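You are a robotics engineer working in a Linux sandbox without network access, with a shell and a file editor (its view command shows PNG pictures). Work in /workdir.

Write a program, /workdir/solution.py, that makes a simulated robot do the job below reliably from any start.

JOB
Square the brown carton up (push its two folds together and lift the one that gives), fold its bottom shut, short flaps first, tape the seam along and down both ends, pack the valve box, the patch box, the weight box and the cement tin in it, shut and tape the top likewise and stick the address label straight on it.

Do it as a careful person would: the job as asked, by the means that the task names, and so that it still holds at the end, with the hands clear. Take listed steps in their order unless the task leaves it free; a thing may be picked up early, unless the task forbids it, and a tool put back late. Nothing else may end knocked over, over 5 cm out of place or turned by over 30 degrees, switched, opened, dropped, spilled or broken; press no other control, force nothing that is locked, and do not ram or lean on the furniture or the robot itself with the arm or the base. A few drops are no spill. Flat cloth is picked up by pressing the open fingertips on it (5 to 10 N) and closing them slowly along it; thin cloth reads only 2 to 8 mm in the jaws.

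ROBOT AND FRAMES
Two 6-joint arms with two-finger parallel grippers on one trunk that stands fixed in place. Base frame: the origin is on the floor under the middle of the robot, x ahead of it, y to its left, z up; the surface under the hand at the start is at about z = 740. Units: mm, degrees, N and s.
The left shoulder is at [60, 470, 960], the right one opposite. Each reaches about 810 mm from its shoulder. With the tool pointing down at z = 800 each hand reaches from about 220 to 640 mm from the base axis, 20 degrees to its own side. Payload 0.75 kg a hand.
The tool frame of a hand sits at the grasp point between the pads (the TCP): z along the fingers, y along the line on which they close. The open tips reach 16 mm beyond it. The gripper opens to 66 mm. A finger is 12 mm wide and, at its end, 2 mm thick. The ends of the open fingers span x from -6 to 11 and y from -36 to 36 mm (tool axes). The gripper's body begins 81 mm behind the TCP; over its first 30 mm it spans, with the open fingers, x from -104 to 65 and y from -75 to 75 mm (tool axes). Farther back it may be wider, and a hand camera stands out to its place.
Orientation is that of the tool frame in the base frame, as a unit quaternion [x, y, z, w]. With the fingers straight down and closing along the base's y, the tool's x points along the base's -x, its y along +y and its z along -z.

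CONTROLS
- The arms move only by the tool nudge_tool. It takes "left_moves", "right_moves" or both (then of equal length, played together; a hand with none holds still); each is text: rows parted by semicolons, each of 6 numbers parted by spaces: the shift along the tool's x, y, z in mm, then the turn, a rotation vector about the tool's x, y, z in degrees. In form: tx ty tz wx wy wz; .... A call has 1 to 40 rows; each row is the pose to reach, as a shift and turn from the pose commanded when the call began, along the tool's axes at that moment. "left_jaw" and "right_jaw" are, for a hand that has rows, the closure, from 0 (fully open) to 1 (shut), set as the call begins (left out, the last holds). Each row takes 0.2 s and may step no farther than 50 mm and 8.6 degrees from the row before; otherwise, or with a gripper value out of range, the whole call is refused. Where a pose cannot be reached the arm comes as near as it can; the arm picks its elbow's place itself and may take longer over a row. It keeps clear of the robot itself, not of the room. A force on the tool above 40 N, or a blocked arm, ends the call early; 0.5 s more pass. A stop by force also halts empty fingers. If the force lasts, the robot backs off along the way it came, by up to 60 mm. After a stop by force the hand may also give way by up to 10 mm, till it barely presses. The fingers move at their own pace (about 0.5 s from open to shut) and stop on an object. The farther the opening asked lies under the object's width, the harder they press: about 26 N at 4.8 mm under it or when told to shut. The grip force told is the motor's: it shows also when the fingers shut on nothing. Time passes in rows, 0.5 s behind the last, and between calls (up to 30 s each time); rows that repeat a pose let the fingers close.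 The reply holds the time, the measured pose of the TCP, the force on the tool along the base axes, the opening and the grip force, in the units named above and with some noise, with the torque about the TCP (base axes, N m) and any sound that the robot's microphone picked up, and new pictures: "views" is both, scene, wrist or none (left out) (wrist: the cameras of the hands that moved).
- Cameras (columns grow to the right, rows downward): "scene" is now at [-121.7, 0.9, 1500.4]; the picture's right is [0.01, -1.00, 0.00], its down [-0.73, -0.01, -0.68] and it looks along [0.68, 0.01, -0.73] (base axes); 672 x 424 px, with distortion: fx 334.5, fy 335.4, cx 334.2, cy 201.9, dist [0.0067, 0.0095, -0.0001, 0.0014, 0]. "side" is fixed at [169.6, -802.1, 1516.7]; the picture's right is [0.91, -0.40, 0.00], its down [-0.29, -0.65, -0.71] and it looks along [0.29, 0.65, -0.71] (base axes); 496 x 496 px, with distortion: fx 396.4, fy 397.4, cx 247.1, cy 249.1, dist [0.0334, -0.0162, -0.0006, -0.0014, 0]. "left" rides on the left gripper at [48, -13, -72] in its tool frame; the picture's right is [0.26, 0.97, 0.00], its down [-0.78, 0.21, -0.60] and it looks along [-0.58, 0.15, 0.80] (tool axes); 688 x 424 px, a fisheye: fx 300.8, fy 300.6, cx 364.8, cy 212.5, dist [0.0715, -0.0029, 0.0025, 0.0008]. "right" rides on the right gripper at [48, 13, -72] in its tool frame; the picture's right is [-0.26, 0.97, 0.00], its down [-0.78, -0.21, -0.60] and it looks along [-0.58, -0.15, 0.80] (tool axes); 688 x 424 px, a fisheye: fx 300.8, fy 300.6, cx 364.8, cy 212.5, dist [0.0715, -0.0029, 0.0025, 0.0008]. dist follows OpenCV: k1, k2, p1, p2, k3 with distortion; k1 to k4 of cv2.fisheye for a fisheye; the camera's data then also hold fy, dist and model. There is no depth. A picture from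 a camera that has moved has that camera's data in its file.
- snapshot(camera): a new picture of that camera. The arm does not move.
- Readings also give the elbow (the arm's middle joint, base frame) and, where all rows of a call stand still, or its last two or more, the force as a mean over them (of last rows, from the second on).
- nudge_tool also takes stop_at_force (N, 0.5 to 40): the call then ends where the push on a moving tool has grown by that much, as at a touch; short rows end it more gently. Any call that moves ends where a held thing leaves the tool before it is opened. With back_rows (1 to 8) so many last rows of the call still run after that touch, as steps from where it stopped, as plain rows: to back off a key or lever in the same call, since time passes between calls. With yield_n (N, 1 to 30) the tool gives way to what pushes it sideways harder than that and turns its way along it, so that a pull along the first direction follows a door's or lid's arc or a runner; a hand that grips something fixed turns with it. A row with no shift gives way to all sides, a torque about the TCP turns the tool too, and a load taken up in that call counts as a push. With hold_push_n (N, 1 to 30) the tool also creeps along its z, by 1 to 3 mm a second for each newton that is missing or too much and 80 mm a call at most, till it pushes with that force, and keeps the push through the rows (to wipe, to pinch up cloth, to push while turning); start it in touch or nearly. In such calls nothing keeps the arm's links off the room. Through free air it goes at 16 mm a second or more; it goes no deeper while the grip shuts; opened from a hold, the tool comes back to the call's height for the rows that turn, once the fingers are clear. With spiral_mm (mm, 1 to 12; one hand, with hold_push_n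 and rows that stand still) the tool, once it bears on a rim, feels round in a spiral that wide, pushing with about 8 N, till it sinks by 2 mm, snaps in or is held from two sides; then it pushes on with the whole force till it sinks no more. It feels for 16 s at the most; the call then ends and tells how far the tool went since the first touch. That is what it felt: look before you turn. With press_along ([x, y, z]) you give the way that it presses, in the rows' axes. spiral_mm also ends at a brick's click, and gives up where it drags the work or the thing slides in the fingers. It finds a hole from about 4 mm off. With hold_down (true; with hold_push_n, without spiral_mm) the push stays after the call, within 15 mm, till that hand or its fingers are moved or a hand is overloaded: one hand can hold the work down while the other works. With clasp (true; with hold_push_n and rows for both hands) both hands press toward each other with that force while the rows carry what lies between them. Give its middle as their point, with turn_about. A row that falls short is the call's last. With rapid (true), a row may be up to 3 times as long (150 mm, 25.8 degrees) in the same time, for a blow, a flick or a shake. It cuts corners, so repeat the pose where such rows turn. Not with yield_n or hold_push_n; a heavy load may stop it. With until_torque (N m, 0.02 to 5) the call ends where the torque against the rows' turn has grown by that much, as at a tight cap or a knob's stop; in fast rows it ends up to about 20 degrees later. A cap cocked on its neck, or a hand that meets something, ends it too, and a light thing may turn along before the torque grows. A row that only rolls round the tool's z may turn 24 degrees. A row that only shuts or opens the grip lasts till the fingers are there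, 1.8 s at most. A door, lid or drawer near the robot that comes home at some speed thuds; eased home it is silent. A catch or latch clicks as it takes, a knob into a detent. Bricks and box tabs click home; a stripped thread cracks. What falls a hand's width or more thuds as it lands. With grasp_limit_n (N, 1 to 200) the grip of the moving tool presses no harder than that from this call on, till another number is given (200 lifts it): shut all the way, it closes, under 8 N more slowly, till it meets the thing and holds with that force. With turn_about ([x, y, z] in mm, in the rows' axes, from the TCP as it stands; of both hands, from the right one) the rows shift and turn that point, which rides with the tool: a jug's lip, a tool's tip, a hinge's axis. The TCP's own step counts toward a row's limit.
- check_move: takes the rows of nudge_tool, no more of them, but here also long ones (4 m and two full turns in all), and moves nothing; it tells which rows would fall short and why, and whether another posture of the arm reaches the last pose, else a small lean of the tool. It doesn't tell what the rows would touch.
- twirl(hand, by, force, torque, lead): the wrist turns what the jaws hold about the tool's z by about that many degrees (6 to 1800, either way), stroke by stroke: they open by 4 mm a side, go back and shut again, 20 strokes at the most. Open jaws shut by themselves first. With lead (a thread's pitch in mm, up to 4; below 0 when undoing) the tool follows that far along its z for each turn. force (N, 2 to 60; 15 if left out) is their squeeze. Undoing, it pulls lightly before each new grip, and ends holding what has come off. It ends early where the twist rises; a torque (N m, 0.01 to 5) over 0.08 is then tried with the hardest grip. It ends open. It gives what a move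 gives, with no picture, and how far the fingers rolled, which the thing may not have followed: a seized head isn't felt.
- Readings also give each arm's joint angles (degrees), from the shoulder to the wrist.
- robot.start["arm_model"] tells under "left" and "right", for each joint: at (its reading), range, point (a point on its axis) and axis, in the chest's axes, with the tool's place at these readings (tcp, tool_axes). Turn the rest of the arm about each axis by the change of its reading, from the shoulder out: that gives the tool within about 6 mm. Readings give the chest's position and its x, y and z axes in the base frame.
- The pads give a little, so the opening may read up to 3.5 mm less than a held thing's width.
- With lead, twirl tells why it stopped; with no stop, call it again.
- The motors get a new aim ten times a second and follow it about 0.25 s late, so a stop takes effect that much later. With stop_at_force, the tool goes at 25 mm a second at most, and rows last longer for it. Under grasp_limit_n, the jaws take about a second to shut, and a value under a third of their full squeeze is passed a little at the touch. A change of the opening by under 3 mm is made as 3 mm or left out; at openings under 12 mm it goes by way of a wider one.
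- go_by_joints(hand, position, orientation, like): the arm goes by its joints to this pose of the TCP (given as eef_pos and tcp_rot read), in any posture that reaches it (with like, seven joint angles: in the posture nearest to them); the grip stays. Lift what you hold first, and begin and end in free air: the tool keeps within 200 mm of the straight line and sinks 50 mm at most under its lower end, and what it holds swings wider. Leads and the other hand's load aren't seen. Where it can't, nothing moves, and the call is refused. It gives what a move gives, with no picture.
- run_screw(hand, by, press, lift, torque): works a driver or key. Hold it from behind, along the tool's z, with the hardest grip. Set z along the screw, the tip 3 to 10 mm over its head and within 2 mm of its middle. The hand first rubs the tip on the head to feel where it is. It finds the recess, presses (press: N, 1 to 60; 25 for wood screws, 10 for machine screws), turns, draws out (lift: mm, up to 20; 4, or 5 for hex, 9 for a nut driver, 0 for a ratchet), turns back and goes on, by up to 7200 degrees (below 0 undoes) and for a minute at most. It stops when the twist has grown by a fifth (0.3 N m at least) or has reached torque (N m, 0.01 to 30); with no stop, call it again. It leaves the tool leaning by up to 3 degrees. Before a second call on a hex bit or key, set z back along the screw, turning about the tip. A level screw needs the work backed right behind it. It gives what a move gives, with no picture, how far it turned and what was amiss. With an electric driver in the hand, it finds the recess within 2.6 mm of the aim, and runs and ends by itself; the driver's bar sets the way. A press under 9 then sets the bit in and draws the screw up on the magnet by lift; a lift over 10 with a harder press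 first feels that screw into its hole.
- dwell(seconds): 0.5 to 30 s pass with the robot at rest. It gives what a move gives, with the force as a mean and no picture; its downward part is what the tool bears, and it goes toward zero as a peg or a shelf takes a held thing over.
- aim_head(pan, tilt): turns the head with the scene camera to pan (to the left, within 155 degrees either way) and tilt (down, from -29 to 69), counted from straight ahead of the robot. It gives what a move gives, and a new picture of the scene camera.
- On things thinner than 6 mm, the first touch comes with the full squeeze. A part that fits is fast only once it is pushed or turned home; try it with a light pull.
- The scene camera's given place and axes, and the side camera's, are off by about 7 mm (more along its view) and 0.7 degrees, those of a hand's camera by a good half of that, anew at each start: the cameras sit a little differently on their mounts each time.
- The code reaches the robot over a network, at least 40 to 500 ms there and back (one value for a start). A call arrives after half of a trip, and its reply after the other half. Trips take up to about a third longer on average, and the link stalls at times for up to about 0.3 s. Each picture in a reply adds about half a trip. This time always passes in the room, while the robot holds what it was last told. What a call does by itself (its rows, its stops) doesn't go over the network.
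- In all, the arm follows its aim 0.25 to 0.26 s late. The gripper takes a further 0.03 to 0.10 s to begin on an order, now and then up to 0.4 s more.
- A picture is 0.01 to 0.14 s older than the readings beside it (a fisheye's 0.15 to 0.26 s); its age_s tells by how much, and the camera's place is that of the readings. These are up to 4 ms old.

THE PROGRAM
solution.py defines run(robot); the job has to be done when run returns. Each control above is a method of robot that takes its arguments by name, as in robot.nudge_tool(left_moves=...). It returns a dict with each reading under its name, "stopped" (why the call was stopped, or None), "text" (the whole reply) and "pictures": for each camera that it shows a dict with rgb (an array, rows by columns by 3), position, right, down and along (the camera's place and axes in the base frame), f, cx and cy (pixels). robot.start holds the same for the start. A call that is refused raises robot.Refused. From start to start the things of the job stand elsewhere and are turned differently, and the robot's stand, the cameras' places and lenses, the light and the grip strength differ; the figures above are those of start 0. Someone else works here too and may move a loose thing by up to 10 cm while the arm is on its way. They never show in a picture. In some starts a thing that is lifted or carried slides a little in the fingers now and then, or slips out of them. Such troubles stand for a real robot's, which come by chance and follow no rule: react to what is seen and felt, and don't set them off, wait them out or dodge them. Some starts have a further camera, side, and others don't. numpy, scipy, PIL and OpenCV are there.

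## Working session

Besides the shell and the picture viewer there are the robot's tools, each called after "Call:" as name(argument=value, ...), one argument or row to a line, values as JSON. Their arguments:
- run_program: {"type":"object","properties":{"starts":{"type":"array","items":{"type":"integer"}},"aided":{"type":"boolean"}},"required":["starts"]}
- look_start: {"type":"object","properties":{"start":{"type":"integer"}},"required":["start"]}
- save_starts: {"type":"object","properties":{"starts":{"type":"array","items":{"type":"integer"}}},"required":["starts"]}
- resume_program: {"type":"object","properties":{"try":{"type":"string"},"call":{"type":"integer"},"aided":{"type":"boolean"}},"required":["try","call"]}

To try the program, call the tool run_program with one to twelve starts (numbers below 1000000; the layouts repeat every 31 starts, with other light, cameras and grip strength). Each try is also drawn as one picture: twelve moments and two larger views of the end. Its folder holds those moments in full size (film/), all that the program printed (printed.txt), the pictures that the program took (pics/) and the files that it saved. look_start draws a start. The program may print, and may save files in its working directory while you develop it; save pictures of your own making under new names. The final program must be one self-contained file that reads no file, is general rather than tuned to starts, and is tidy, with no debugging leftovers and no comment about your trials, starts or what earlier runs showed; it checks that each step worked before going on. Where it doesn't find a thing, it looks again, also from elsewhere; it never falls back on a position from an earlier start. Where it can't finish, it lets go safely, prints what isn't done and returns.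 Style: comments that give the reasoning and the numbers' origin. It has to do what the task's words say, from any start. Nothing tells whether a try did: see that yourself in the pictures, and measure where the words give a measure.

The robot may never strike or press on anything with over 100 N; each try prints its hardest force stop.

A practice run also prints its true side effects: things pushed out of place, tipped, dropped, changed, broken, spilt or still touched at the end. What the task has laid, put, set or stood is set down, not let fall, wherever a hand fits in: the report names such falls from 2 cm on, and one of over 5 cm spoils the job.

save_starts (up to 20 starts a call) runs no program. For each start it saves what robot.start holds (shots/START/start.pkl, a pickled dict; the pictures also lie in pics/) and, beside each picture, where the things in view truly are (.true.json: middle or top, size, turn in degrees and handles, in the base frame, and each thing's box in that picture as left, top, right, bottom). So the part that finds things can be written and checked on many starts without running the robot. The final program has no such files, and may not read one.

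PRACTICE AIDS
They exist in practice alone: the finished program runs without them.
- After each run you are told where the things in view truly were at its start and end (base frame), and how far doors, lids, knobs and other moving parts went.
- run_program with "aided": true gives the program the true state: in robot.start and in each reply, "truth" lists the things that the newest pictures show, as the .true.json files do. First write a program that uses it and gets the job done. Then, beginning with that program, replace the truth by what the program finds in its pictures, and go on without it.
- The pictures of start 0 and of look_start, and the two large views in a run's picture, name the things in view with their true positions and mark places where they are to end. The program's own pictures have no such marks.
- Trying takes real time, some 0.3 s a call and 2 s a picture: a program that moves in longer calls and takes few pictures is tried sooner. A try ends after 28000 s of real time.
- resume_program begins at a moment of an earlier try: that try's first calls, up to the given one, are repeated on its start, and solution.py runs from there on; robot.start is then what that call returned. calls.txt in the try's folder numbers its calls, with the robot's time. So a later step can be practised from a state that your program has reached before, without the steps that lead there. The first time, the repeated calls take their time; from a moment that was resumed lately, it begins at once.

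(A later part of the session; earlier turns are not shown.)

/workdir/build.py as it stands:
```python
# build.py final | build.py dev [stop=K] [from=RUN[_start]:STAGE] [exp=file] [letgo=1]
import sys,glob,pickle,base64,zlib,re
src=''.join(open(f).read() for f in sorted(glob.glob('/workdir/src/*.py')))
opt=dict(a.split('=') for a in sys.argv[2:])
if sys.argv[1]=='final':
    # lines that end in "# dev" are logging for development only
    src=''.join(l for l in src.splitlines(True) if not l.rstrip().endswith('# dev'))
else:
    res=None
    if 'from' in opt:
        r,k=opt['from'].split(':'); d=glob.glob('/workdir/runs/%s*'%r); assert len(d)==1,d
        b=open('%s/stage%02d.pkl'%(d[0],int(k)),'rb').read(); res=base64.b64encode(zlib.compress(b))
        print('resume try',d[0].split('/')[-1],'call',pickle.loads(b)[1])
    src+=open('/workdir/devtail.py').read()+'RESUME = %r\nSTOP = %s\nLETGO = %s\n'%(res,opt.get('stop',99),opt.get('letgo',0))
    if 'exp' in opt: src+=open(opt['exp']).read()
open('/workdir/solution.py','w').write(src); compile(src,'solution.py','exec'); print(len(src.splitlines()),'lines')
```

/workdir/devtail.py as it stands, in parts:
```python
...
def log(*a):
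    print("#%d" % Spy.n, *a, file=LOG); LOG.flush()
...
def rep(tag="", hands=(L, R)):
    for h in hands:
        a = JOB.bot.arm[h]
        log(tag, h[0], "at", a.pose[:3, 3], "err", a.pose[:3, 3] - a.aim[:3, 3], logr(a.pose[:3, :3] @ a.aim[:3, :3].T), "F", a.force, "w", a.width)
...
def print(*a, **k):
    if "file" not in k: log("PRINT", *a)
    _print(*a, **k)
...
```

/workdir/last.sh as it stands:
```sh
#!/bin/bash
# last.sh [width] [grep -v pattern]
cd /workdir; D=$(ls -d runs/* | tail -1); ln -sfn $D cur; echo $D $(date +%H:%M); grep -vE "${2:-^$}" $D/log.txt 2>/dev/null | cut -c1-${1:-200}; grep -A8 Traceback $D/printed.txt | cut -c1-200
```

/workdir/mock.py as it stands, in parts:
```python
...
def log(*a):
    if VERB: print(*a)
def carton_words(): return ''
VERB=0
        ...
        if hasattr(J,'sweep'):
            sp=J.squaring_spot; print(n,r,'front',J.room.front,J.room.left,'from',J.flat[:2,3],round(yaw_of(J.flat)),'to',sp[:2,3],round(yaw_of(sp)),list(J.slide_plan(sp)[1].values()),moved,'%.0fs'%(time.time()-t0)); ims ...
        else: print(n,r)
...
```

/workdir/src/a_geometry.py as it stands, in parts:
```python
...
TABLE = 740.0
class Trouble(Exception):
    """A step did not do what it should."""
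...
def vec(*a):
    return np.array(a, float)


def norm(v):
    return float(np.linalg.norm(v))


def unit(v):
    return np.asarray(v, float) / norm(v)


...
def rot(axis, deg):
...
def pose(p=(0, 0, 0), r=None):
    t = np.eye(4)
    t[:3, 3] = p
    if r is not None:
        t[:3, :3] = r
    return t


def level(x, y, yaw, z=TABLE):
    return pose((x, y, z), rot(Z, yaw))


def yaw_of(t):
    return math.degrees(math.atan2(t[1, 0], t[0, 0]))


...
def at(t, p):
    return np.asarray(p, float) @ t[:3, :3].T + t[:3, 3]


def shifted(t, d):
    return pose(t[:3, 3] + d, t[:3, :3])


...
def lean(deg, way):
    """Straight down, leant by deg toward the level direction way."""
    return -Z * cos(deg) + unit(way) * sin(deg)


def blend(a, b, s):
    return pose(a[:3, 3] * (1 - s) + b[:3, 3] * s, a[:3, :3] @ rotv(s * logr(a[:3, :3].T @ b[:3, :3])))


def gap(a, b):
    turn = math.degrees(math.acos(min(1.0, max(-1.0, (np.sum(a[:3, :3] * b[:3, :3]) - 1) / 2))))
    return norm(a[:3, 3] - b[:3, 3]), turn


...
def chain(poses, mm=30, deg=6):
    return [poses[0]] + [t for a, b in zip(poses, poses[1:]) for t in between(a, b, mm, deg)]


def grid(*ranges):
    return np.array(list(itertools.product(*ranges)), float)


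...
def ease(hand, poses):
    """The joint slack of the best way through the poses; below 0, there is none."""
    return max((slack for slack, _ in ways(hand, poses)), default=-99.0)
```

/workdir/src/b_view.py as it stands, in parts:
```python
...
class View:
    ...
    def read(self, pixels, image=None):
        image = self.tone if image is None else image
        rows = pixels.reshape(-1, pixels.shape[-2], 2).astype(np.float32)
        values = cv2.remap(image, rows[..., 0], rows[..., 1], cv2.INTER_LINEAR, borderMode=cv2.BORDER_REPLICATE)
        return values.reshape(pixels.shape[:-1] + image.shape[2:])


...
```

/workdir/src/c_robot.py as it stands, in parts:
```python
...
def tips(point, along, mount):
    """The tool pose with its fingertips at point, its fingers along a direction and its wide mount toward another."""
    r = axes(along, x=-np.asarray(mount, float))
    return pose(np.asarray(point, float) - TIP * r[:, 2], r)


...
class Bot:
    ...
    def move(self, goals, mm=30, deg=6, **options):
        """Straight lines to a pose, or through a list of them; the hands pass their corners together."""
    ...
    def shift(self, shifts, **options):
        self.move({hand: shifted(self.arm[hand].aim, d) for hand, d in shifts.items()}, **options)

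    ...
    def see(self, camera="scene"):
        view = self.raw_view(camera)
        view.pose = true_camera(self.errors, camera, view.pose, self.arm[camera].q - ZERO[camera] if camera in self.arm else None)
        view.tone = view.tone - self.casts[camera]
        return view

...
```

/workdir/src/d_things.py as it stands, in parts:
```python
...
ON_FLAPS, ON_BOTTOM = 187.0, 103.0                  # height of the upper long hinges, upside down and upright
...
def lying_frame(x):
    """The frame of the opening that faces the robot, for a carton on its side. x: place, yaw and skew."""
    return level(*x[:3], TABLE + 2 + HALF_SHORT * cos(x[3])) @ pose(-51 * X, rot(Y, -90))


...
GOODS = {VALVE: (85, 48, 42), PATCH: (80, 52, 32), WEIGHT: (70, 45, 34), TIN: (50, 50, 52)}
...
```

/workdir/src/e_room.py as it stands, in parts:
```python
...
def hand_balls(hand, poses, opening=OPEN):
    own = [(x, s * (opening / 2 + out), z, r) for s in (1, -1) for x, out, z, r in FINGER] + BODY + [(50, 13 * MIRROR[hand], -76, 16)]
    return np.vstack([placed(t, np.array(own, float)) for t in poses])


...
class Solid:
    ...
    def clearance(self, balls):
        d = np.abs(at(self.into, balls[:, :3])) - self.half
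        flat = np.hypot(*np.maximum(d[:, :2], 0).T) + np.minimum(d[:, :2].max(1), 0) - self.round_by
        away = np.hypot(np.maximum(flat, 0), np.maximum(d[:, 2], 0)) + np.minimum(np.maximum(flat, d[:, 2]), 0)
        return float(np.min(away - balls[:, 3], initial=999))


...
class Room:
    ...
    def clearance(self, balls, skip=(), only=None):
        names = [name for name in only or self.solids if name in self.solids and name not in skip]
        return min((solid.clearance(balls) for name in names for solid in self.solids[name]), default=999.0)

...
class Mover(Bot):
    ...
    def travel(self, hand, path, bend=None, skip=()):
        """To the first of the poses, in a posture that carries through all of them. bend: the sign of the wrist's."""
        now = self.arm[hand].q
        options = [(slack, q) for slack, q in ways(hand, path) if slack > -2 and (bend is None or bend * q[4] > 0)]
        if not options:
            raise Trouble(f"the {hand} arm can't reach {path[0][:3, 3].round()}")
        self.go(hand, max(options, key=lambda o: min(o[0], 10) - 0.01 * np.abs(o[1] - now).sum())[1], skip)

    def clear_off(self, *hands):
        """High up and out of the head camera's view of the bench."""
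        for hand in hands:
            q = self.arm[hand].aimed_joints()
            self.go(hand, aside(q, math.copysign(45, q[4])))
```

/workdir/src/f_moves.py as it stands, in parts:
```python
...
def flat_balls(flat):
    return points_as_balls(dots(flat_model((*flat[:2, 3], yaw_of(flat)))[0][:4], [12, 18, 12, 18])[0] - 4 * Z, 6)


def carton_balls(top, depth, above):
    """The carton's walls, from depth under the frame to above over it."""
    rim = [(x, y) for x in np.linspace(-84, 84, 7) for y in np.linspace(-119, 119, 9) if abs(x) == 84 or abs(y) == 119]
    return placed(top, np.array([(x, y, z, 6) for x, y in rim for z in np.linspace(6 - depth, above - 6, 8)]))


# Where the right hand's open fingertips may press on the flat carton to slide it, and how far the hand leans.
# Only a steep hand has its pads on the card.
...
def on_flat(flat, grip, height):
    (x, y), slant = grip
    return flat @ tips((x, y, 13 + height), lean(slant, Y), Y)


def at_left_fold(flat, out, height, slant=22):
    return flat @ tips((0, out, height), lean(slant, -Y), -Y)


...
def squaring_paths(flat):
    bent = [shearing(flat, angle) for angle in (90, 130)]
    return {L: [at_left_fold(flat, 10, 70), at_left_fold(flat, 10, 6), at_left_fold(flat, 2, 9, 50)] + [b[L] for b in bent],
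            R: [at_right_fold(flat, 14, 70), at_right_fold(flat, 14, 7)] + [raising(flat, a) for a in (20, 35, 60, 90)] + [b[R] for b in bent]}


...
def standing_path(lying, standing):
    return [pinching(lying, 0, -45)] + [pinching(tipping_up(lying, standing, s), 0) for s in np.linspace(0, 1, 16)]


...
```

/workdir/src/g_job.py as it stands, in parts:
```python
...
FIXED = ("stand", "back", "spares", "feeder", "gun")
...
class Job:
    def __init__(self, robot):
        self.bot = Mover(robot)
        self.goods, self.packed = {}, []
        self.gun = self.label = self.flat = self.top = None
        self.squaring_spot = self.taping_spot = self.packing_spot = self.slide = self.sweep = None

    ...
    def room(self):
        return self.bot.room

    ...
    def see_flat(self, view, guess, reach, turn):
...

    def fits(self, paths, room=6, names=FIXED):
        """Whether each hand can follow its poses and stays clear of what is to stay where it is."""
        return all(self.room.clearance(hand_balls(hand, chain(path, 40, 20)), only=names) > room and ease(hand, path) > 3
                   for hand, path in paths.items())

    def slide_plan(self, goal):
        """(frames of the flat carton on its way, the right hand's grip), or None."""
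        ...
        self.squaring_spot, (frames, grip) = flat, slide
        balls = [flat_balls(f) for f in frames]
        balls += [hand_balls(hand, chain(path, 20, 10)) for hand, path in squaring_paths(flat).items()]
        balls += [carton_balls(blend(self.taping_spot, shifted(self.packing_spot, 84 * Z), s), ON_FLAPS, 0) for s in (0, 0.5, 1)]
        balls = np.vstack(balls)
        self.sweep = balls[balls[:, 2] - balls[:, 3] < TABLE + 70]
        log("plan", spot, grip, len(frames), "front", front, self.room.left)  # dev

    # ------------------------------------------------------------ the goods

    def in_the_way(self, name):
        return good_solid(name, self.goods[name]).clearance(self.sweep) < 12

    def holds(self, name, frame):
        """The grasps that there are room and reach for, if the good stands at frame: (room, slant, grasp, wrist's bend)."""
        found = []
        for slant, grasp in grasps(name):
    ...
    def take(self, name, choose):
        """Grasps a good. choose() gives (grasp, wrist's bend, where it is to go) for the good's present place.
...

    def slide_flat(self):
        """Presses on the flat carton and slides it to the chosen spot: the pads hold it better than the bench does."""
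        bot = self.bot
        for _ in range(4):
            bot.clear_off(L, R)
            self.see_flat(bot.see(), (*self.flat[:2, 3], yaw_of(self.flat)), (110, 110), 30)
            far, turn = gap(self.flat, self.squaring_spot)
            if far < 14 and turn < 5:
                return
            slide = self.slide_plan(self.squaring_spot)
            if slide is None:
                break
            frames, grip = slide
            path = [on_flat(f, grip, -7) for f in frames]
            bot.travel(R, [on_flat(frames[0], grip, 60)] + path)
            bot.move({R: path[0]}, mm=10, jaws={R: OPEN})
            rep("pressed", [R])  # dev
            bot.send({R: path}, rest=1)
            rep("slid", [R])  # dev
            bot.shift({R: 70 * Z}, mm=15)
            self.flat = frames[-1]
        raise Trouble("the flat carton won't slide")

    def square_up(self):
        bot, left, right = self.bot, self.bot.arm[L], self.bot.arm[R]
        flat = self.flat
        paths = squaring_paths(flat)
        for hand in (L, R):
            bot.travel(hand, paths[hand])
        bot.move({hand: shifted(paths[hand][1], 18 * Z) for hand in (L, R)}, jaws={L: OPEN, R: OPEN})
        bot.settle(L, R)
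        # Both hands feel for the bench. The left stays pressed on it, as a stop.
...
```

Call:
resume_program(
  try="067_start0",
  call=61,
  aided=true,
)

```text
start 0: the program ran to its end; ended at 159 s after 28 calls; force stops 0; side effects: none; picture: runs/068_start0/film.png
truly, at the start (base frame, mm): brown carton middle [440.0, -215.0, 742.0], turned -90.0 degrees; valve box middle [290.0, -31.0, 761.0], turned -102.0 degrees; brown carton inside top [395.0, -215.0, 828.0], turned -90.0 degrees; patch box middle [338.0, 147.0, 756.0], turned -21.0 degrees; weight box middle [435.0, 77.0, 757.0], turned 72.0 degrees; cement tin middle [445.0, 0.0, 766.0], turned -90.0 degrees; address label middle [555.0, 30.0, 815.0], turned -90.0 degrees; brown carton back wall middle [440.0, -385.0, 752.0], turned to 178.0 degrees (shut 90.0, open 0.0); brown carton back top flap middle [534.0, -385.0, 752.0], turned to 0.0 degrees (shut 90.0, open 0.0); brown carton right wall middle [440.0, -420.0, 745.0], turned to 2.0 degrees (shut 90.0, open 0.0); brown carton right top flap middle [530.0, -420.0, 745.0], turned to -0.0 degrees (shut 90.0, open 0.0); brown carton back bottom flap middle [346.0, -385.0, 752.0], turned to 0.0 degrees (shut 90.0, open 0.0); brown carton front top flap middle [534.0, -215.0, 742.0], turned to 0.0 degrees (shut 90.0, open 0.0); brown carton right bottom flap middle [350.0, -420.0, 745.0], turned to -0.0 degrees (shut 90.0, open 0.0); brown carton left wall middle [440.0, -180.0, 749.0], turned to 2.0 degrees (shut 90.0, open 0.0); brown carton left top flap middle [530.0, -180.0, 749.0], turned to 0.0 degrees (shut 90.0, open 0.0)
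truly, at the end (base frame, mm): brown carton middle [409.0, -184.0, 742.0], turned -101.0 degrees; valve box middle [287.0, 257.0, 761.0], turned -89.0 degrees; brown carton inside top [365.0, -175.0, 829.0], turned -101.0 degrees; patch box middle [338.0, 147.0, 756.0], turned -21.0 degrees; weight box middle [435.0, 77.0, 757.0], turned 72.0 degrees; cement tin middle [513.0, 143.0, 766.0], turned -91.0 degrees; address label middle [555.0, 30.0, 815.0], turned -90.0 degrees; brown carton back wall middle [376.0, -351.0, 752.0], turned to 178.0 degrees (shut 90.0, open 0.0); brown carton right wall middle [369.0, -385.0, 745.0], turned to 2.0 degrees (shut 90.0, open 0.0); brown carton back bottom flap middle [284.0, -332.0, 752.0], turned to 0.0 degrees (shut 90.0, open 0.0); brown carton back top flap middle [468.0, -369.0, 752.0], turned to -0.0 degrees (shut 90.0, open 0.0); brown carton right bottom flap middle [281.0, -367.0, 745.0], turned to 0.0 degrees (shut 90.0, open 0.0); brown carton right top flap middle [457.0, -403.0, 745.0], turned to 0.0 degrees (shut 90.0, open 0.0); brown carton front bottom flap middle [317.0, -166.0, 742.0], turned to -0.0 degrees (shut 90.0, open 0.0); brown carton left wall middle [416.0, -150.0, 749.0], turned to 2.0 degrees (shut 90.0, open 0.0); brown carton front top flap middle [501.0, -202.0, 742.0], turned to 0.0 degrees (shut 90.0, open 0.0)
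truly, parts that move: brown carton back wall turns from 90 (shut) to 0 (open) degrees: 178 at the start, 178 to 178 on the way, 178 at the end; brown carton back top flap turns from 90 (shut) to 0 (open) degrees: 0 at the start, 0 to 0 on the way, -0 at the end; brown carton right wall turns from 90 (shut) to 0 (open) degrees: 2 at the start, 2 to 2 on the way, 2 at the end; brown carton right top flap turns from 90 (shut) to 0 (open) degrees: -0 at the start, -0 to -0 on the way, 0 at the end; brown carton back bottom flap turns from 90 (shut) to 0 (open) degrees: 0 at the start, 0 to 0 on the way, 0 at the end; brown carton front top flap turns from 90 (shut) to 0 (open) degrees: 0 at the start, 0 to 0 on the way, 0 at the end; brown carton right bottom flap turns from 90 (shut) to 0 (open) degrees: -0 at the start, -0 to -0 on the way, 0 at the end; brown carton left wall turns from 90 (shut) to 0 (open) degrees: 2 at the start, 2 to 2 on the way, 2 at the end
FAILED 2 slide_flat Trouble("the flat carton won't slide")
```

```bash
cd /workdir && ./last.sh 200
```

```text
runs/068_start0 02:53
#64 flat [450.1 -98.5  -1. ] 0.70 no carton in truth
#66 pressed r at [ 444.3 -342.1  771.8] err [-1.4  0.6 10.3] [ 0.4 -0.3  0.3] F [-9.4 -6.7 30.1] w 66.0
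#67 slid r at [ 389.7 -305.9  772.7] err [ 9.7 -1.8 11.2] [ 0.5 -2.1 -0.9] F [13.2 -0.2  4.7] w 65.2
#71 flat [445.3 -75.5 -12.2] 0.70 no carton in truth
#73 pressed r at [ 394.2 -312.5  771.5] err [ 0.6  1.6 10. ] [ 0.5 -0.5  0.4] F [-5.7 -8.4 35.6] w 66.0
#74 slid r at [ 392.6 -305.5  773.2] err [12.6 -1.3 11.8] [ 0.8 -2.2 -1. ] F [-1.5 -8.1 20.7] w 64.8
#78 flat [441.8 -73.1 -12.5] 0.67 no carton in truth
#80 pressed r at [ 389.7 -309.9  771.7] err [ 0.6  1.6 10.3] [ 0.4 -0.4  0.6] F [-6.5 -6.9 32.7] w 66.0
#81 slid r at [ 389.1 -303.   772.5] err [ 9.1  1.1 11.1] [ 0.4 -1.5 -0.6] F [-7.5 -6.3 21.8] w 66.0
#85 flat [442.1 -71.4 -12.4] 0.67 no carton in truth
#87 pressed r at [ 390.3 -308.2  771.8] err [ 0.5  1.7 10.3] [ 0.5 -0.5  0.5] F [-5.9 -5.8 32.1] w 66.0
#88 slid r at [ 389.2 -301.4  772.6] err [ 9.2  2.7 11.1] [ 0.8 -1.6 -0.9] F [-6.6 -3.  20.1] w 65.5
#89 FAILED 2 slide_flat Trouble("the flat carton won't slide") [('slide_flat', 1406)]
```

```bash
cd /workdir && sed -i 's/list(J.slide_plan(sp)\[1\].values())/J.slide_plan(sp)[1]/' mock.py && time python3 mock.py 2>&1 | cut -c1-150
```

```text
0 ok front 250.0 350.0 from [440. -94.] 0 to [380. -60.] 0 ((0, -240), 15) ['wei', 'cem', 'val'] 1s
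1 ok front 250.0 450.0 from [410.7 -75.1] 15 to [380. -60.] 0 ((0, -240), 15) ['cem'] 0s
2 ok front 260.0 395.0 from [431.2 -40.9] 9 to [365. -24.] 0 ((0, -240), 15) ['val', 'cem'] 2s
3 ok front 255.0 445.0 from [392.  -10.8] 10 to [380. -24.] 0 ((0, -240), 15) ['val'] 1s
4 ok front 255.0 335.0 from [ 425.7 -117.8] 22 to [380. -60.] 0 ((0, -240), 15) ['cem', 'val'] 1s
5 ok front 260.0 435.0 from [440.   6.] 0 to [380. -12.] 0 ((0, -240), 15) ['val', 'cem'] 0s
6 ok front 255.0 450.0 from [412.3 -25.9] 7 to [380. -24.] 0 ((0, -240), 15) ['val', 'cem'] 0s
7 ok front 260.0 445.0 from [350.9 -39.4] 32 to [380. -36.] 0 ((0, -240), 15) ['val'] 0s
8 no room to square the carton up
9 ok front 260.0 355.0 from [ 528.  -102.9] 5 to [380. -60.] 0 ((0, -240), 15) ['pat', 'cem', 'val'] 1s
10 ok front 300.0 505.0 from [490.  56.] 0 to [375.   0.] 0 ((0, -240), 15) ['val'] 0s
11 ok front 250.0 340.0 from [440. -94.] 0 to [380. -60.] 0 ((0, -240), 15) ['val', 'cem'] 1s
12 ok front 250.0 455.0 from [440.   6.] 0 to [380. -12.] 0 ((0, -240), 15) ['val', 'cem'] 1s
13 ok front 310.0 395.0 from [430.6 -23.7] 16 to [385. -60.] 0 ((0, -240), 15) ['val'] 1s
14 ok front 265.0 340.0 from [ 529.7 -124.2] -29 to [380. -60.] 0 ((0, -240), 15) ['val'] 1s
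15 ok front 250.0 395.0 from [440. -44.] 0 to [380. -60.] 0 ((0, -240), 15) ['val', 'cem'] 0s
16 ok front 305.0 400.0 from [487.6 -40.3] 0 to [380. -60.] 0 ((0, -240), 15) ['val'] 0s
17 no room to square the carton up
18 ok front 235.0 405.0 from [351.7 -39.2] 3 to [380. -36.] 0 ((0, -240), 15) ['val', 'cem'] 1s
19 ok front 250.0 410.0 from [372.5 -56.5] 5 to [380. -24.] 0 ((0, -240), 15) ['cem'] 0s
20 ok front 250.0 460.0 from [412.8  -9.2] -8 to [380. -60.] 0 ((0, -240), 15) ['pat'] 0s
21 ok front 300.0 410.0 from [519.2 -65.1] -2 to [390. -60.] 0 ((0, -240), 15) ['val', 'cem'] 1s
22 ok front 255.0 345.0 from [ 481.7 -148.9] -7 to [380. -60.] 0 ((0, -240), 15) ['pat', 'cem', 'val'] 1s
23 ok front 260.0 345.0 from [ 535.8 -104.4] -13 to [380. -60.] 0 ((0, -240), 15) ['pat', 'val'] 1s
24 ok front 245.0 390.0 from [471.1 -54.9] -3 to [365. -48.] 0 ((0, -240), 15) ['val', 'cem'] 1s
25 ok front 250.0 495.0 from [402.2   8.8] 8 to [380.  12.] 0 ((0, -240), 15) ['val'] 2s
26 ok front 250.0 440.0 from [467.3 -40.6] -14 to [380. -48.] 0 ((0, -240), 15) ['val'] 0s
27 ok front 250.0 355.0 from [454.2 -81.1] -13 to [380. -60.] 0 ((0, -240), 15) ['wei', 'val', 'cem'] 1s
28 ok front 250.0 350.0 from [440. -94.] 0 to [380. -60.] 0 ((0, -240), 15) ['pat', 'val', 'cem'] 1s
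29 ok front 310.0 415.0 from [538.2 -21.6] 0 to [385. -36.] 0 ((0, -240), 15) ['cem', 'val'] 1s
30 ok front 255.0 435.0 from [417.8  -0.1] 2 to [380.  12.] 0 ((0, -240), 15) ['cem', 'val'] 1s
real	0m22.994s
user	0m22.814s
sys	0m0.114s
```

View /workdir/v/a.png

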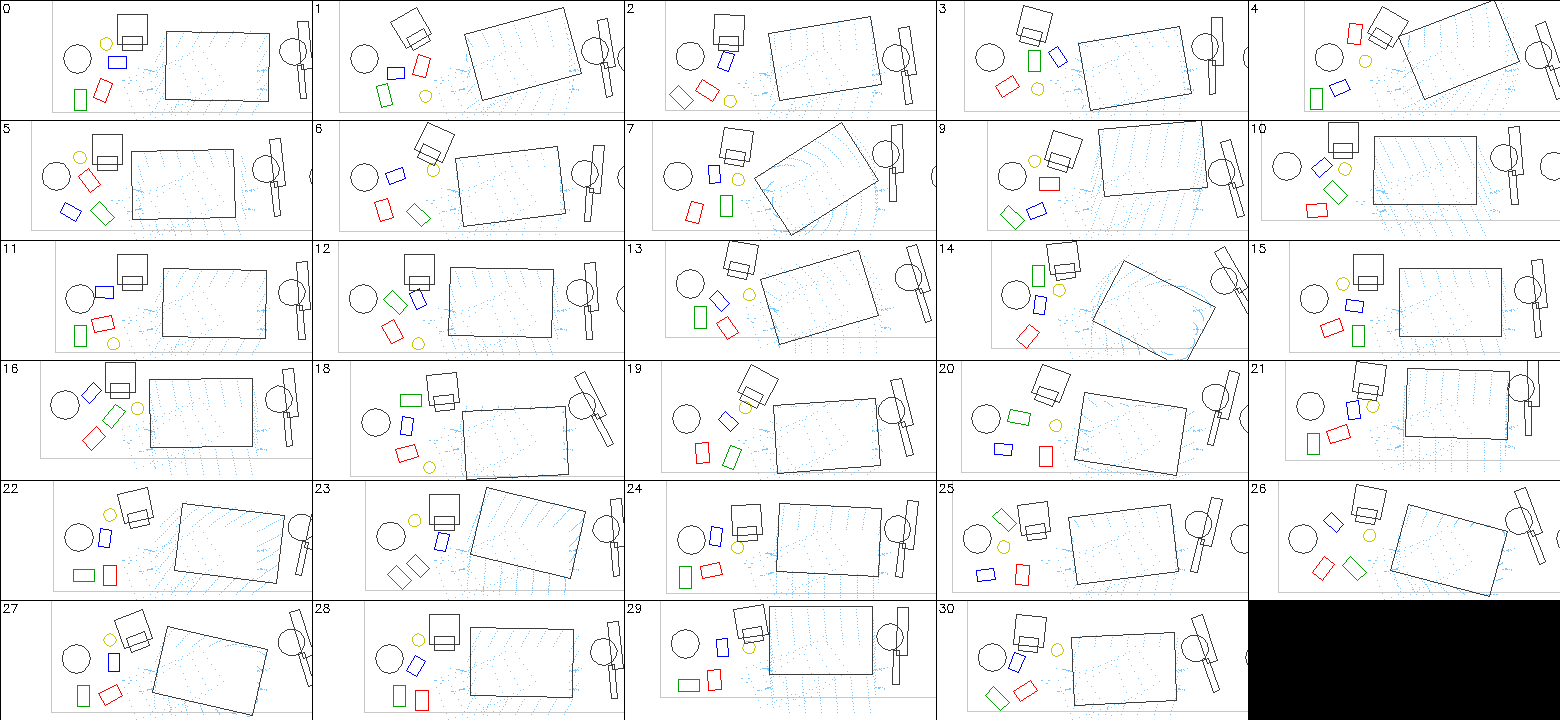

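```bash
cd /workdir && cat > x1.py <<'E'

def experiment(J):
    bot = J.bot; arm = bot.arm[R]
    bot.clear_off(L, R)
    def look():
        J.see_flat(bot.see(), (*J.flat[:2, 3], yaw_of(J.flat)), (70, 70), 27)
    look()
    for (y, d, jaw, depth) in ((-205, (-50, 0), 0, -3), (-120, (30, 0), 0, -3), (-230, (-30, 0), 0, -3), (-205, (0, 30), 0, -3), (-120, (-30, 0), 66, -3), (-120, (30, 0), 66, -3), (-180, (-30, 0), 66, -3)):
        f0 = J.flat
        p = f0 @ tips((0, y, 13 + depth), lean(8, X if jaw else Y), X if jaw else Y)
        bot.travel(R, [shifted(p, 50 * Z), p])
        bot.move({R: p}, mm=10, jaws={R: jaw}); rep("pressed", [R]); a = arm.pose[:3, 3]
        bot.shift({R: vec(*d, 0)}, mm=10, rest=1); rep("slid", [R]); b = arm.pose[:3, 3]
        bot.shift({R: 60 * Z}, mm=15)
        bot.clear_off(R); look()
        log("RESULT", y, jaw, "hand", b - a, "point", at(J.flat, (0, y, 0)) - at(f0, (0, y, 0)), "turn %.1f" % (yaw_of(J.flat) - yaw_of(f0)))
E
python3 build.py dev from=067:2 stop=2 exp=x1.py
```

```text
resume try 067_start0 call 61
1593 lines
```

Call:
resume_program(
  try="067_start0",
  call=61,
  aided=true,
)

```text
start 0: the program ran to its end; ended at 186 s after 45 calls; force stops 0; side effects: none; picture: runs/069_start0/film.png
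truly, at the start (base frame, mm): brown carton middle [440.0, -215.0, 742.0], turned -90.0 degrees; valve box middle [290.0, -31.0, 761.0], turned -102.0 degrees; brown carton inside top [395.0, -215.0, 828.0], turned -90.0 degrees; patch box middle [338.0, 147.0, 756.0], turned -21.0 degrees; weight box middle [435.0, 77.0, 757.0], turned 72.0 degrees; cement tin middle [445.0, 0.0, 766.0], turned -90.0 degrees; address label middle [555.0, 30.0, 815.0], turned -90.0 degrees; brown carton back wall middle [440.0, -385.0, 752.0], turned to 178.0 degrees (shut 90.0, open 0.0); brown carton back top flap middle [534.0, -385.0, 752.0], turned to 0.0 degrees (shut 90.0, open 0.0); brown carton right wall middle [440.0, -420.0, 745.0], turned to 2.0 degrees (shut 90.0, open 0.0); brown carton right top flap middle [530.0, -420.0, 745.0], turned to -0.0 degrees (shut 90.0, open 0.0); brown carton back bottom flap middle [346.0, -385.0, 752.0], turned to 0.0 degrees (shut 90.0, open 0.0); brown carton front top flap middle [534.0, -215.0, 742.0], turned to 0.0 degrees (shut 90.0, open 0.0); brown carton right bottom flap middle [350.0, -420.0, 745.0], turned to -0.0 degrees (shut 90.0, open 0.0); brown carton left wall middle [440.0, -180.0, 749.0], turned to 2.0 degrees (shut 90.0, open 0.0); brown carton left top flap middle [530.0, -180.0, 749.0], turned to 0.0 degrees (shut 90.0, open 0.0)
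truly, at the end (base frame, mm): valve box middle [287.0, 257.0, 761.0], turned -89.0 degrees; brown carton inside top [384.0, -181.0, 828.0], turned -100.0 degrees; patch box middle [338.0, 147.0, 756.0], turned -21.0 degrees; weight box middle [435.0, 77.0, 757.0], turned 72.0 degrees; cement tin middle [513.0, 143.0, 766.0], turned -91.0 degrees; address label middle [555.0, 30.0, 815.0], turned -90.0 degrees
truly, parts that move: brown carton back wall turns from 90 (shut) to 0 (open) degrees: 178 at the start, 178 to 178 on the way, 178 at the end; brown carton back top flap turns from 90 (shut) to 0 (open) degrees: 0 at the start, 0 to 0 on the way, 0 at the end; brown carton right wall turns from 90 (shut) to 0 (open) degrees: 2 at the start, 2 to 2 on the way, 2 at the end; brown carton right top flap turns from 90 (shut) to 0 (open) degrees: -0 at the start, -0 to -0 on the way, -0 at the end; brown carton back bottom flap turns from 90 (shut) to 0 (open) degrees: 0 at the start, 0 to 0 on the way, 0 at the end; brown carton front top flap turns from 90 (shut) to 0 (open) degrees: 0 at the start, 0 to 0 on the way, 0 at the end; brown carton right bottom flap turns from 90 (shut) to 0 (open) degrees: -0 at the start, -0 to -0 on the way, -0 at the end; brown carton left wall turns from 90 (shut) to 0 (open) degrees: 2 at the start, 2 to 2 on the way, 2 at the end
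```

```bash
cd /workdir && ./last.sh 200 flat
```

```text
runs/069_start0 02:57
#66 pressed r at [ 444.8 -303.9  771.5] err [-1.6  1.8  5.7] [ 0.3 -0.3  0.2] F [-3.2 -2.9 21.4] w 0.0
#67 slid r at [ 401.1 -305.8  771.3] err [ 4.7 -0.1  5.5] [ 0.2 -0.8 -0.2] F [12.5  2.8 -1.6] w 0.0
#70 RESULT -205 0 hand [-43.7  -1.9  -0.2] point [-32.3  -1.    0. ] turn -2.9
#72 pressed r at [ 418.6 -221.7  770.3] err [-1.2  0.2  4.5] [ 0.1 -0.   0.3] F [ 0.1 -0.9 11.5] w 0.0
#73 slid r at [ 449.5 -218.7  769.8] err [-0.4  3.2  4. ] [-0.1 -0.3  0.3] F [-13.9  -5.1   8.4] w 0.0
#76 RESULT -120 0 hand [30.9  3.1 -0.5] point [29.   2.9  0. ] turn -3.8
#78 pressed r at [ 433.2 -323.5  771.4] err [-0.6  4.4  5.5] [ 0.1 -0.1  0.5] F [-0.9  0.7 17.3] w 0.0
#79 slid r at [ 406.7 -327.8  771.4] err [2.8 0.2 5.6] [ 0.3 -1.  -0.2] F [12.8  2.4 -2.7] w 0.0
#82 RESULT -230 0 hand [-26.5  -4.3   0.1] point [-16.4  -2.9   0. ] turn -2.7
#84 pressed r at [ 420.2 -304.9  770.9] err [-1.7  1.3  5.1] [-0.   0.   0.3] F [-1.  -2.2 19.1] w 0.0
#85 slid r at [ 426.6 -280.3  771.3] err [ 4.7 -4.   5.5] [-0.1 -0.7 -0.1] F [-9.5 -9.2 10.8] w 0.0
#88 RESULT -205 0 hand [ 6.5 24.7  0.4] point [ 7.  24.5  0. ] turn -0.2
#90 pressed r at [ 442.2 -195.7  771.1] err [-0.6 -0.1  5.3] [-0.1 -0.1  0.1] F [-0.3 -0.5 14. ] w 66.0
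#91 slid r at [ 416.8 -194.7  771.8] err [4.  0.9 6. ] [ 0.5 -0.8  0.3] F [12.6  8.  -0.9] w 66.0
#94 RESULT -120 66 hand [-25.4   1.    0.7] point [-22.5   2.3   0. ] turn 2.5
#96 pressed r at [ 419.2 -192.   771.1] err [-1.1  1.3  5.3] [ 0.  -0.1  0.1] F [-2.2 -0.4 14.2] w 66.0
#97 slid r at [ 449.9 -189.2  770.9] err [-0.4  4.1  5.1] [0.4 0.2 0. ] F [-12.7  -6.1  10.8] w 66.0
#100 RESULT -120 66 hand [30.6  2.7 -0.2] point [25.6  2.7  0. ] turn -0.6
#102 pressed r at [ 435.5 -248.8  771.1] err [-1.3  1.1  5.2] [-0.1 -0.1  0.1] F [ 0.1  0.7 16.5] w 66.0
#103 slid r at [ 408.7 -250.1  771.6] err [ 1.9 -0.2  5.7] [ 0.1 -0.6  0.3] F [12.   6.8 -3.5] w 66.0
#106 RESULT -180 66 hand [-26.8  -1.3   0.5] point [-15.5  -1.    0. ] turn -2.5
```

```bash
cd /workdir && cat > x1.py <<'E'

def experiment(J):
    bot = J.bot; arm = bot.arm[R]
    bot.clear_off(L, R)
    def look():
        J.see_flat(bot.see(), (*J.flat[:2, 3], yaw_of(J.flat)), (70, 70), 27)
    look()
    for (x, y, d, depth) in ((0, -165, (-50, 30), -7), (0, -330, (-30, 0), -7), (0, -330, (30, 0), -7), (0, -40, (-30, 0), -7), (0, -40, (30, 0), -7), (0, -230, (-30, 0), -7), (0, -230, (30, 0), -7), (-90, -120, (0, -30), -7), (-90, -120, (0, 30), -7)):
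        f0 = J.flat
        p = f0 @ tips((x, y, 13 + depth), lean(12, Y), Y)
        bot.travel(R, [shifted(p, 50 * Z), p])
        bot.move({R: p}, mm=10, jaws={R: 0}); a = arm.pose[:3, 3]; fz = arm.force[2]
        bot.shift({R: vec(*d, 0)}, mm=10, rest=1); b = arm.pose[:3, 3]; fz2 = arm.force
        bot.shift({R: 60 * Z}, mm=15)
        bot.clear_off(R); look()
        log("RESULT", x, y, "hand", b - a, "point", at(J.flat, (x, y, 0)) - at(f0, (x, y, 0)), "turn %.1f" % (yaw_of(J.flat) - yaw_of(f0)), fz, fz2)
E
python3 build.py dev from=067:2 stop=2 exp=x1.py
```

```text
resume try 067_start0 call 61
1593 lines
```

Call:
resume_program(
  try="067_start0",
  call=61,
)

```text
start 0: the program ran to its end; ended at 207 s after 57 calls; force stops 0; side effects: none; picture: runs/070_start0/film.png
truly, at the start (base frame, mm): brown carton middle [440.0, -215.0, 742.0], turned -90.0 degrees; valve box middle [290.0, -31.0, 761.0], turned -102.0 degrees; brown carton inside top [395.0, -215.0, 828.0], turned -90.0 degrees; patch box middle [338.0, 147.0, 756.0], turned -21.0 degrees; weight box middle [435.0, 77.0, 757.0], turned 72.0 degrees; cement tin middle [445.0, 0.0, 766.0], turned -90.0 degrees; address label middle [555.0, 30.0, 815.0], turned -90.0 degrees; brown carton back wall middle [440.0, -385.0, 752.0], turned to 178.0 degrees (shut 90.0, open 0.0); brown carton back top flap middle [534.0, -385.0, 752.0], turned to 0.0 degrees (shut 90.0, open 0.0); brown carton right wall middle [440.0, -420.0, 745.0], turned to 2.0 degrees (shut 90.0, open 0.0); brown carton right top flap middle [530.0, -420.0, 745.0], turned to -0.0 degrees (shut 90.0, open 0.0); brown carton back bottom flap middle [346.0, -385.0, 752.0], turned to 0.0 degrees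 (shut 90.0, open 0.0); brown carton front top flap middle [534.0, -215.0, 742.0], turned to 0.0 degrees (shut 90.0, open 0.0); brown carton right bottom flap middle [350.0, -420.0, 745.0], turned to -0.0 degrees (shut 90.0, open 0.0); brown carton left wall middle [440.0, -180.0, 749.0], turned to 2.0 degrees (shut 90.0, open 0.0); brown carton left top flap middle [530.0, -180.0, 749.0], turned to 0.0 degrees (shut 90.0, open 0.0)
truly, at the end (base frame, mm): valve box middle [287.0, 257.0, 761.0], turned -89.0 degrees; brown carton inside top [408.0, -173.0, 829.0], turned -94.0 degrees; patch box middle [338.0, 147.0, 756.0], turned -21.0 degrees; weight box middle [435.0, 77.0, 757.0], turned 72.0 degrees; cement tin middle [513.0, 143.0, 766.0], turned -91.0 degrees; address label middle [555.0, 30.0, 815.0], turned -90.0 degrees
truly, parts that move: brown carton back wall turns from 90 (shut) to 0 (open) degrees: 178 at the start, 178 to 178 on the way, 178 at the end; brown carton back top flap turns from 90 (shut) to 0 (open) degrees: 0 at the start, 0 to 0 on the way, 0 at the end; brown carton right wall turns from 90 (shut) to 0 (open) degrees: 2 at the start, 2 to 2 on the way, 2 at the end; brown carton right top flap turns from 90 (shut) to 0 (open) degrees: -0 at the start, -0 to -0 on the way, 0 at the end; brown carton back bottom flap turns from 90 (shut) to 0 (open) degrees: 0 at the start, 0 to 0 on the way, 0 at the end; brown carton front top flap turns from 90 (shut) to 0 (open) degrees: 0 at the start, 0 to 0 on the way, 0 at the end; brown carton right bottom flap turns from 90 (shut) to 0 (open) degrees: -0 at the start, -0 to -0 on the way, 0 at the end; brown carton left wall turns from 90 (shut) to 0 (open) degrees: 2 at the start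, 2 to 2 on the way, 2 at the end
```

```bash
cd /workdir && ./last.sh 200 flat
```

```text
runs/070_start0 02:59
#70 RESULT 0 -165 hand [-43.6  27.   -0.1] point [-38.7  27.9   0. ] turn 1.1 24.6 [12.9  2.7  2.4]
#76 RESULT 0 -330 hand [-23.1   2.9  -0.1] point [-20.2   1.5   0. ] turn -6.1 21.7 [12.9 -1.2  0.8]
#82 RESULT 0 -330 hand [29.9  0.1 -0.3] point [28.7 -0.   0. ] turn 2.6 26.7 [-16.   -0.4  16.4]
#88 RESULT 0 -40 hand [-26.   -3.2  -0.3] point [-26.8  -2.    0. ] turn 6.7 10.4 [11.5  7.5 -3.2]
#94 RESULT 0 -40 hand [29.8  2.9 -0. ] point [31.5  2.6  0. ] turn -6.4 12.9 [-13.8  -9.3   8.8]
#100 RESULT 0 -230 hand [-22.1   1.1   0.4] point [-23.4   1.9   0. ] turn -2.1 25.2 [13.6  2.4  3.6]
#106 RESULT 0 -230 hand [30.2  1.2  0.4] point [31.5  0.2  0. ] turn -0.2 24.3 [-15.8  -2.8  17.4]
#112 RESULT -90 -120 hand [  5.6 -24.5   0.3] point [  5.3 -26.6   0. ] turn 1.6 23.2 [7.8 8.9 1.7]
#118 RESULT -90 -120 hand [ 6.4 30.   0.2] point [ 8.  32.9  0. ] turn -1.0 23.0 [ -7.5 -12.8  15. ]
```

```bash
cd /workdir && python3 - <<'E'
f='src/f_moves.py'; s=open(f).read()
a=s.index("# Where the right hand's open fingertips"); b=s.index("def at_left_fold")
s=s[:a]+'''def on_flat(point, height):
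    """The right hand's shut fingertips on the flat carton; steep, so that the pads are on the card."""
    return tips((*point[:2], TABLE + 13 + height), lean(12, Y), Y)


def dragged(flat, point, shift):
    """The flat carton's frames as a fingertip drags it: it swings in behind the finger like a trailer.

    Its friction acts as if spread 135 mm round a point 185 mm from the left fold (from drags at nine points)."""
    frames, count = [flat], math.ceil(norm(shift) / 15)
    for k in range(count):
        lever = point + shift * k / count - at(frames[-1], (0, -185, 0))
        turn = math.degrees(np.cross(lever, shift / count)[2] / (135 ** 2 + lever @ lever))
        frames.append(pose(point + shift * (k + 1) / count, rot(Z, turn)) @ pose(-point - shift * k / count) @ frames[-1])
    return frames


'''+s[b:]
open(f,'w').write(s)
f='src/g_job.py'; s=open(f).read()
a=s.index("    def fits(self"); b=s.index("    # ------------------------------------------------------------ the goods")
s=s[:a]+'''    def margin(self, paths, names=FIXED):
        """How well the hands can follow their poses: mm of room, or twice the degrees of joint slack if that is less."""
        return min(min(self.room.clearance(hand_balls(hand, chain(path, 40, 20)), only=names), 2 * ease(hand, path))
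                   for hand, path in paths.items())

    def squaring_margin(self, flat, names=FIXED):
        margin = self.room.clearance(flat_balls(flat), only=names)
        margin = margin if margin < 0 else min(margin, self.margin(squaring_paths(flat), names))
        lying = lying_frame((*at(flat, (0, -170, 0))[:2], yaw_of(flat), 0))
        return margin if margin < 0 else min(margin, self.margin({L: standing_path(lying, self.taping_spot)}, names))

    def next_drag(self, flat, names=FIXED):
        """(point, shift, frames) of the drag that brings the flat carton nearest to its spot and touches least."""
        goal, options = flat_balls(self.squaring_spot)[:, :3], []
        for spot in grid((0, -90, 90), (-40, -110, -185, -240, -330), [0]):
            point = at(flat, spot)
            way = at(self.squaring_spot, spot) - point
            for aside_by in (0, 20, -20) if point[0] > self.room.front + 20 else ():
                shift = way * min(1, 70 / (norm(way) + 1)) + aside_by * Y
                frames = dragged(flat, point, shift)
                balls = [flat_balls(frame) for frame in frames[1:]]
                if norm(shift) > 8:
                    squeeze = max(0, 10 - self.room.clearance(np.vstack(balls), only=names))
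                    options.append((np.linalg.norm(balls[-1][:, :3] - goal, axis=1).mean() + 2 * squeeze, point, shift, frames))
        for _, point, shift, frames in sorted(options, key=lambda o: o[0]):
            if self.margin({R: [on_flat(point, 60), on_flat(point, 0), on_flat(point + shift, 0)]}) > 6:
                return point, shift, frames
        raise Trouble("the flat carton is out of reach")

    def plan(self):
        """Chooses where the carton is squared up, and notes all the room that the work will take."""
        front = self.room.front
        self.taping_spot = level(max(375, front + 105), -190, 35, TABLE + ON_FLAPS)
        self.packing_spot = level(max(340, front + 80), -70, 20, TABLE + ON_BOTTOM)
        spots = grid(np.arange(max(365, front + 70), 450, 15), np.arange(-96, 110, 12), (0, 10, -10))
        best = 0
        for spot in sorted(spots, key=lambda s: norm((s - (385, -60, 5)) * (1, 0.6, 3))):
            margin = self.squaring_margin(level(*spot))
            if margin > best:
                best, self.squaring_spot = margin, level(*spot)
            if best > 14:
                break
        if best < 4:
            raise Trouble("no room to square the carton up")
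        frames = [self.flat]
        for _ in range(6):
            if gap(frames[-1], self.squaring_spot)[0] > 10 or gap(frames[-1], self.squaring_spot)[1] > 3:
                frames += self.next_drag(frames[-1])[2]
        balls = [flat_balls(frame) for frame in frames]
        balls += [hand_balls(hand, chain(path, 20, 10)) for hand, path in squaring_paths(self.squaring_spot).items()]
        balls += [carton_balls(blend(self.taping_spot, shifted(self.packing_spot, 84 * Z), s), ON_FLAPS, 0) for s in (0, 0.5, 1)]
        balls = np.vstack(balls)
        self.sweep = balls[balls[:, 2] - balls[:, 3] < TABLE + 70]
        log("plan", self.squaring_spot[:2, 3], round(yaw_of(self.squaring_spot)), "margin %.0f" % best, "front", front, self.room.left, np.array(gap(frames[-1], self.squaring_spot)), "touch %.0f" % self.room.clearance(np.vstack([flat_balls(f) for f in frames]), only=FIXED), len(frames))  # dev

'''+s[b:]
a=s.index("    def slide_flat"); b=s.index("    def square_up")
s=s[:a]+'''    def slide_flat(self):
        """Presses on the flat carton and drags it to the chosen spot: the pads hold it better than the bench does."""
        bot, around = self.bot, FIXED + tuple(GOODS)
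        bot.clear_off(L)
        for drags in range(12):
            bot.clear_off(R)
            self.see_flat(bot.see(), (*self.flat[:2, 3], yaw_of(self.flat)), (110, 110), 24)
            far, turn = gap(self.flat, self.squaring_spot)
            log("margin", self.squaring_margin(self.flat, around), far, turn)  # dev
            if far < 25 + 5 * drags and turn < 6 + drags and self.squaring_margin(self.flat, around) > 8 - drags:
                return
            point, shift, frames = self.next_drag(self.flat, around)
            # 7 mm of give in the arm presses with about 15 N, and then the hand trails by 5 mm.
            path = [on_flat(point, 60), on_flat(point, -7), on_flat(point + shift + 4 * unit(shift), -7)]
            bot.travel(R, path)
            bot.move({R: path[1:]}, mm=12, jaws={R: 0}, rest=1)
            bot.shift({R: 70 * Z}, mm=20)
            self.flat = frames[-1]
        raise Trouble("the flat carton won't slide")

'''+s[b:]
s=s.replace("self.packing_spot = self.slide = self.sweep","self.packing_spot = self.sweep")
open(f,'w').write(s)
s=open('mock.py').read()
s=s.replace("J.slide_plan(sp)[1],","").replace("'front',J.room.front,J.room.left,'from',J.flat[:2,3],round(yaw_of(J.flat)),'to',sp[:2,3],round(yaw_of(sp)),","").replace("    if VERB: print(*a)","    if VERB or a[0]=='plan': print(*a,end=' ')")
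open('mock.py','w').write(s)
E
time python3 mock.py 2>&1 | cut -c1-150
```

```text
plan [380. -60.] 0 margin 31 front 250.0 350.0 [0. 0.] touch 33 7 0 ok ['wei', 'cem', 'val'] 1s
plan [380. -60.] 0 margin 22 front 250.0 450.0 [2.7 0.6] touch 23 10 1 ok ['cem'] 0s
plan [365.   0.] 0 margin 21 front 260.0 395.0 [3.6 1. ] touch 15 12 2 ok ['val', 'cem'] 2s
plan [380.   0.] 0 margin 16 front 255.0 445.0 [2.7 0.6] touch 45 6 3 ok ['cem', 'wei', 'val'] 1s
plan [380. -60.] 0 margin 31 front 255.0 335.0 [3.6 0.8] touch -32 14 4 ok ['cem', 'val'] 1s
plan [380.   0.] 0 margin 16 front 260.0 435.0 [0. 0.] touch 33 7 5 ok ['val', 'cem'] 1s
plan [380.   0.] 0 margin 18 front 255.0 450.0 [2.4 0.7] touch 38 7 6 ok ['val', 'cem'] 1s
plan [365. -24.] 0 margin 15 front 260.0 445.0 [1.  0.2] touch -7 16 7 ok ['val'] 0s
8 no room to square the carton up
plan [380. -60.] 0 margin 23 front 260.0 355.0 [5.5 1.5] touch -32 18 9 ok ['pat', 'cem', 'val'] 1s
plan [400. -12.] -10 margin 19 front 300.0 505.0 [4.1 1.2] touch 5 14 10 ok ['val'] 1s
plan [380. -60.] 0 margin 31 front 250.0 340.0 [0. 0.] touch 33 7 11 ok ['val', 'cem'] 1s
plan [380.   0.] 0 margin 15 front 250.0 455.0 [0. 0.] touch 41 7 12 ok ['val', 'cem'] 1s
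plan [380. -60.] 0 margin 31 front 310.0 395.0 [0.6 0.2] touch -3 13 13 ok ['val'] 1s
plan [380. -60.] 0 margin 31 front 265.0 340.0 [0.1 0.1] touch 28 13 14 ok ['val'] 1s
plan [380. -48.] 0 margin 19 front 250.0 395.0 [0. 0.] touch 40 7 15 ok ['val', 'cem'] 0s
plan [390. -48.] 0 margin 19 front 305.0 400.0 [0.5 0.1] touch 39 10 16 ok ['val'] 0s
plan [365. -60.] 0 margin 6 front 230.0 350.0 [0. 0.] touch 24 5 17 ok ['val', 'cem'] 2s
plan [380. -36.] 0 margin 17 front 235.0 405.0 [1.1 0.5] touch 18 4 18 ok ['val', 'cem'] 1s
plan [365. -24.] 0 margin 18 front 250.0 410.0 [1.  0.4] touch -6 5 19 ok ['val', 'cem'] 0s
plan [395. -24.] 10 margin 16 front 250.0 460.0 [0.1 0. ] touch 46 10 20 ok ['pat', 'cem'] 1s
plan [385. -60.] 0 margin 18 front 300.0 410.0 [6.5 2. ] touch -5 13 21 ok ['val', 'cem'] 1s
plan [380. -60.] 0 margin 31 front 255.0 345.0 [1.4 0.7] touch 20 12 22 ok ['pat', 'cem', 'val'] 1s
plan [380. -60.] 0 margin 31 front 260.0 345.0 [9.7 2.7] touch 3 13 23 ok ['pat', 'val'] 1s
plan [365. -12.] 0 margin 9 front 245.0 390.0 [1.5 0.4] touch 6 12 24 ok ['val', 'cem'] 2s
plan [365.  48.] 10 margin 19 front 250.0 495.0 [1.3 0.2] touch 29 6 25 ok ['pat', 'val'] 2s
plan [380. -48.] 0 margin 17 front 250.0 440.0 [2.1 0. ] touch 15 7 26 ok ['val'] 0s
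plan [380. -60.] 0 margin 31 front 250.0 355.0 [0.5 0.3] touch 31 7 27 ok ['wei', 'val', 'cem'] 1s
plan [380. -60.] 0 margin 31 front 250.0 350.0 [0. 0.] touch 33 7 28 ok ['pat', 'val', 'cem'] 1s
plan [380.  12.] 10 margin 17 front 310.0 415.0 [8.9 1.4] touch -8 13 29 ok ['cem', 'val'] 1s
plan [380.  12.] 0 margin 18 front 255.0 435.0 [3.9 1.1] touch 8 6 30 ok ['cem', 'val'] 1s
real	0m28.344s
user	0m28.486s
sys	0m0.048s
```

```bash
cd /workdir
python3 build.py dev from=067:2
```

```text
resume try 067_start0 call 61
1595 lines
```

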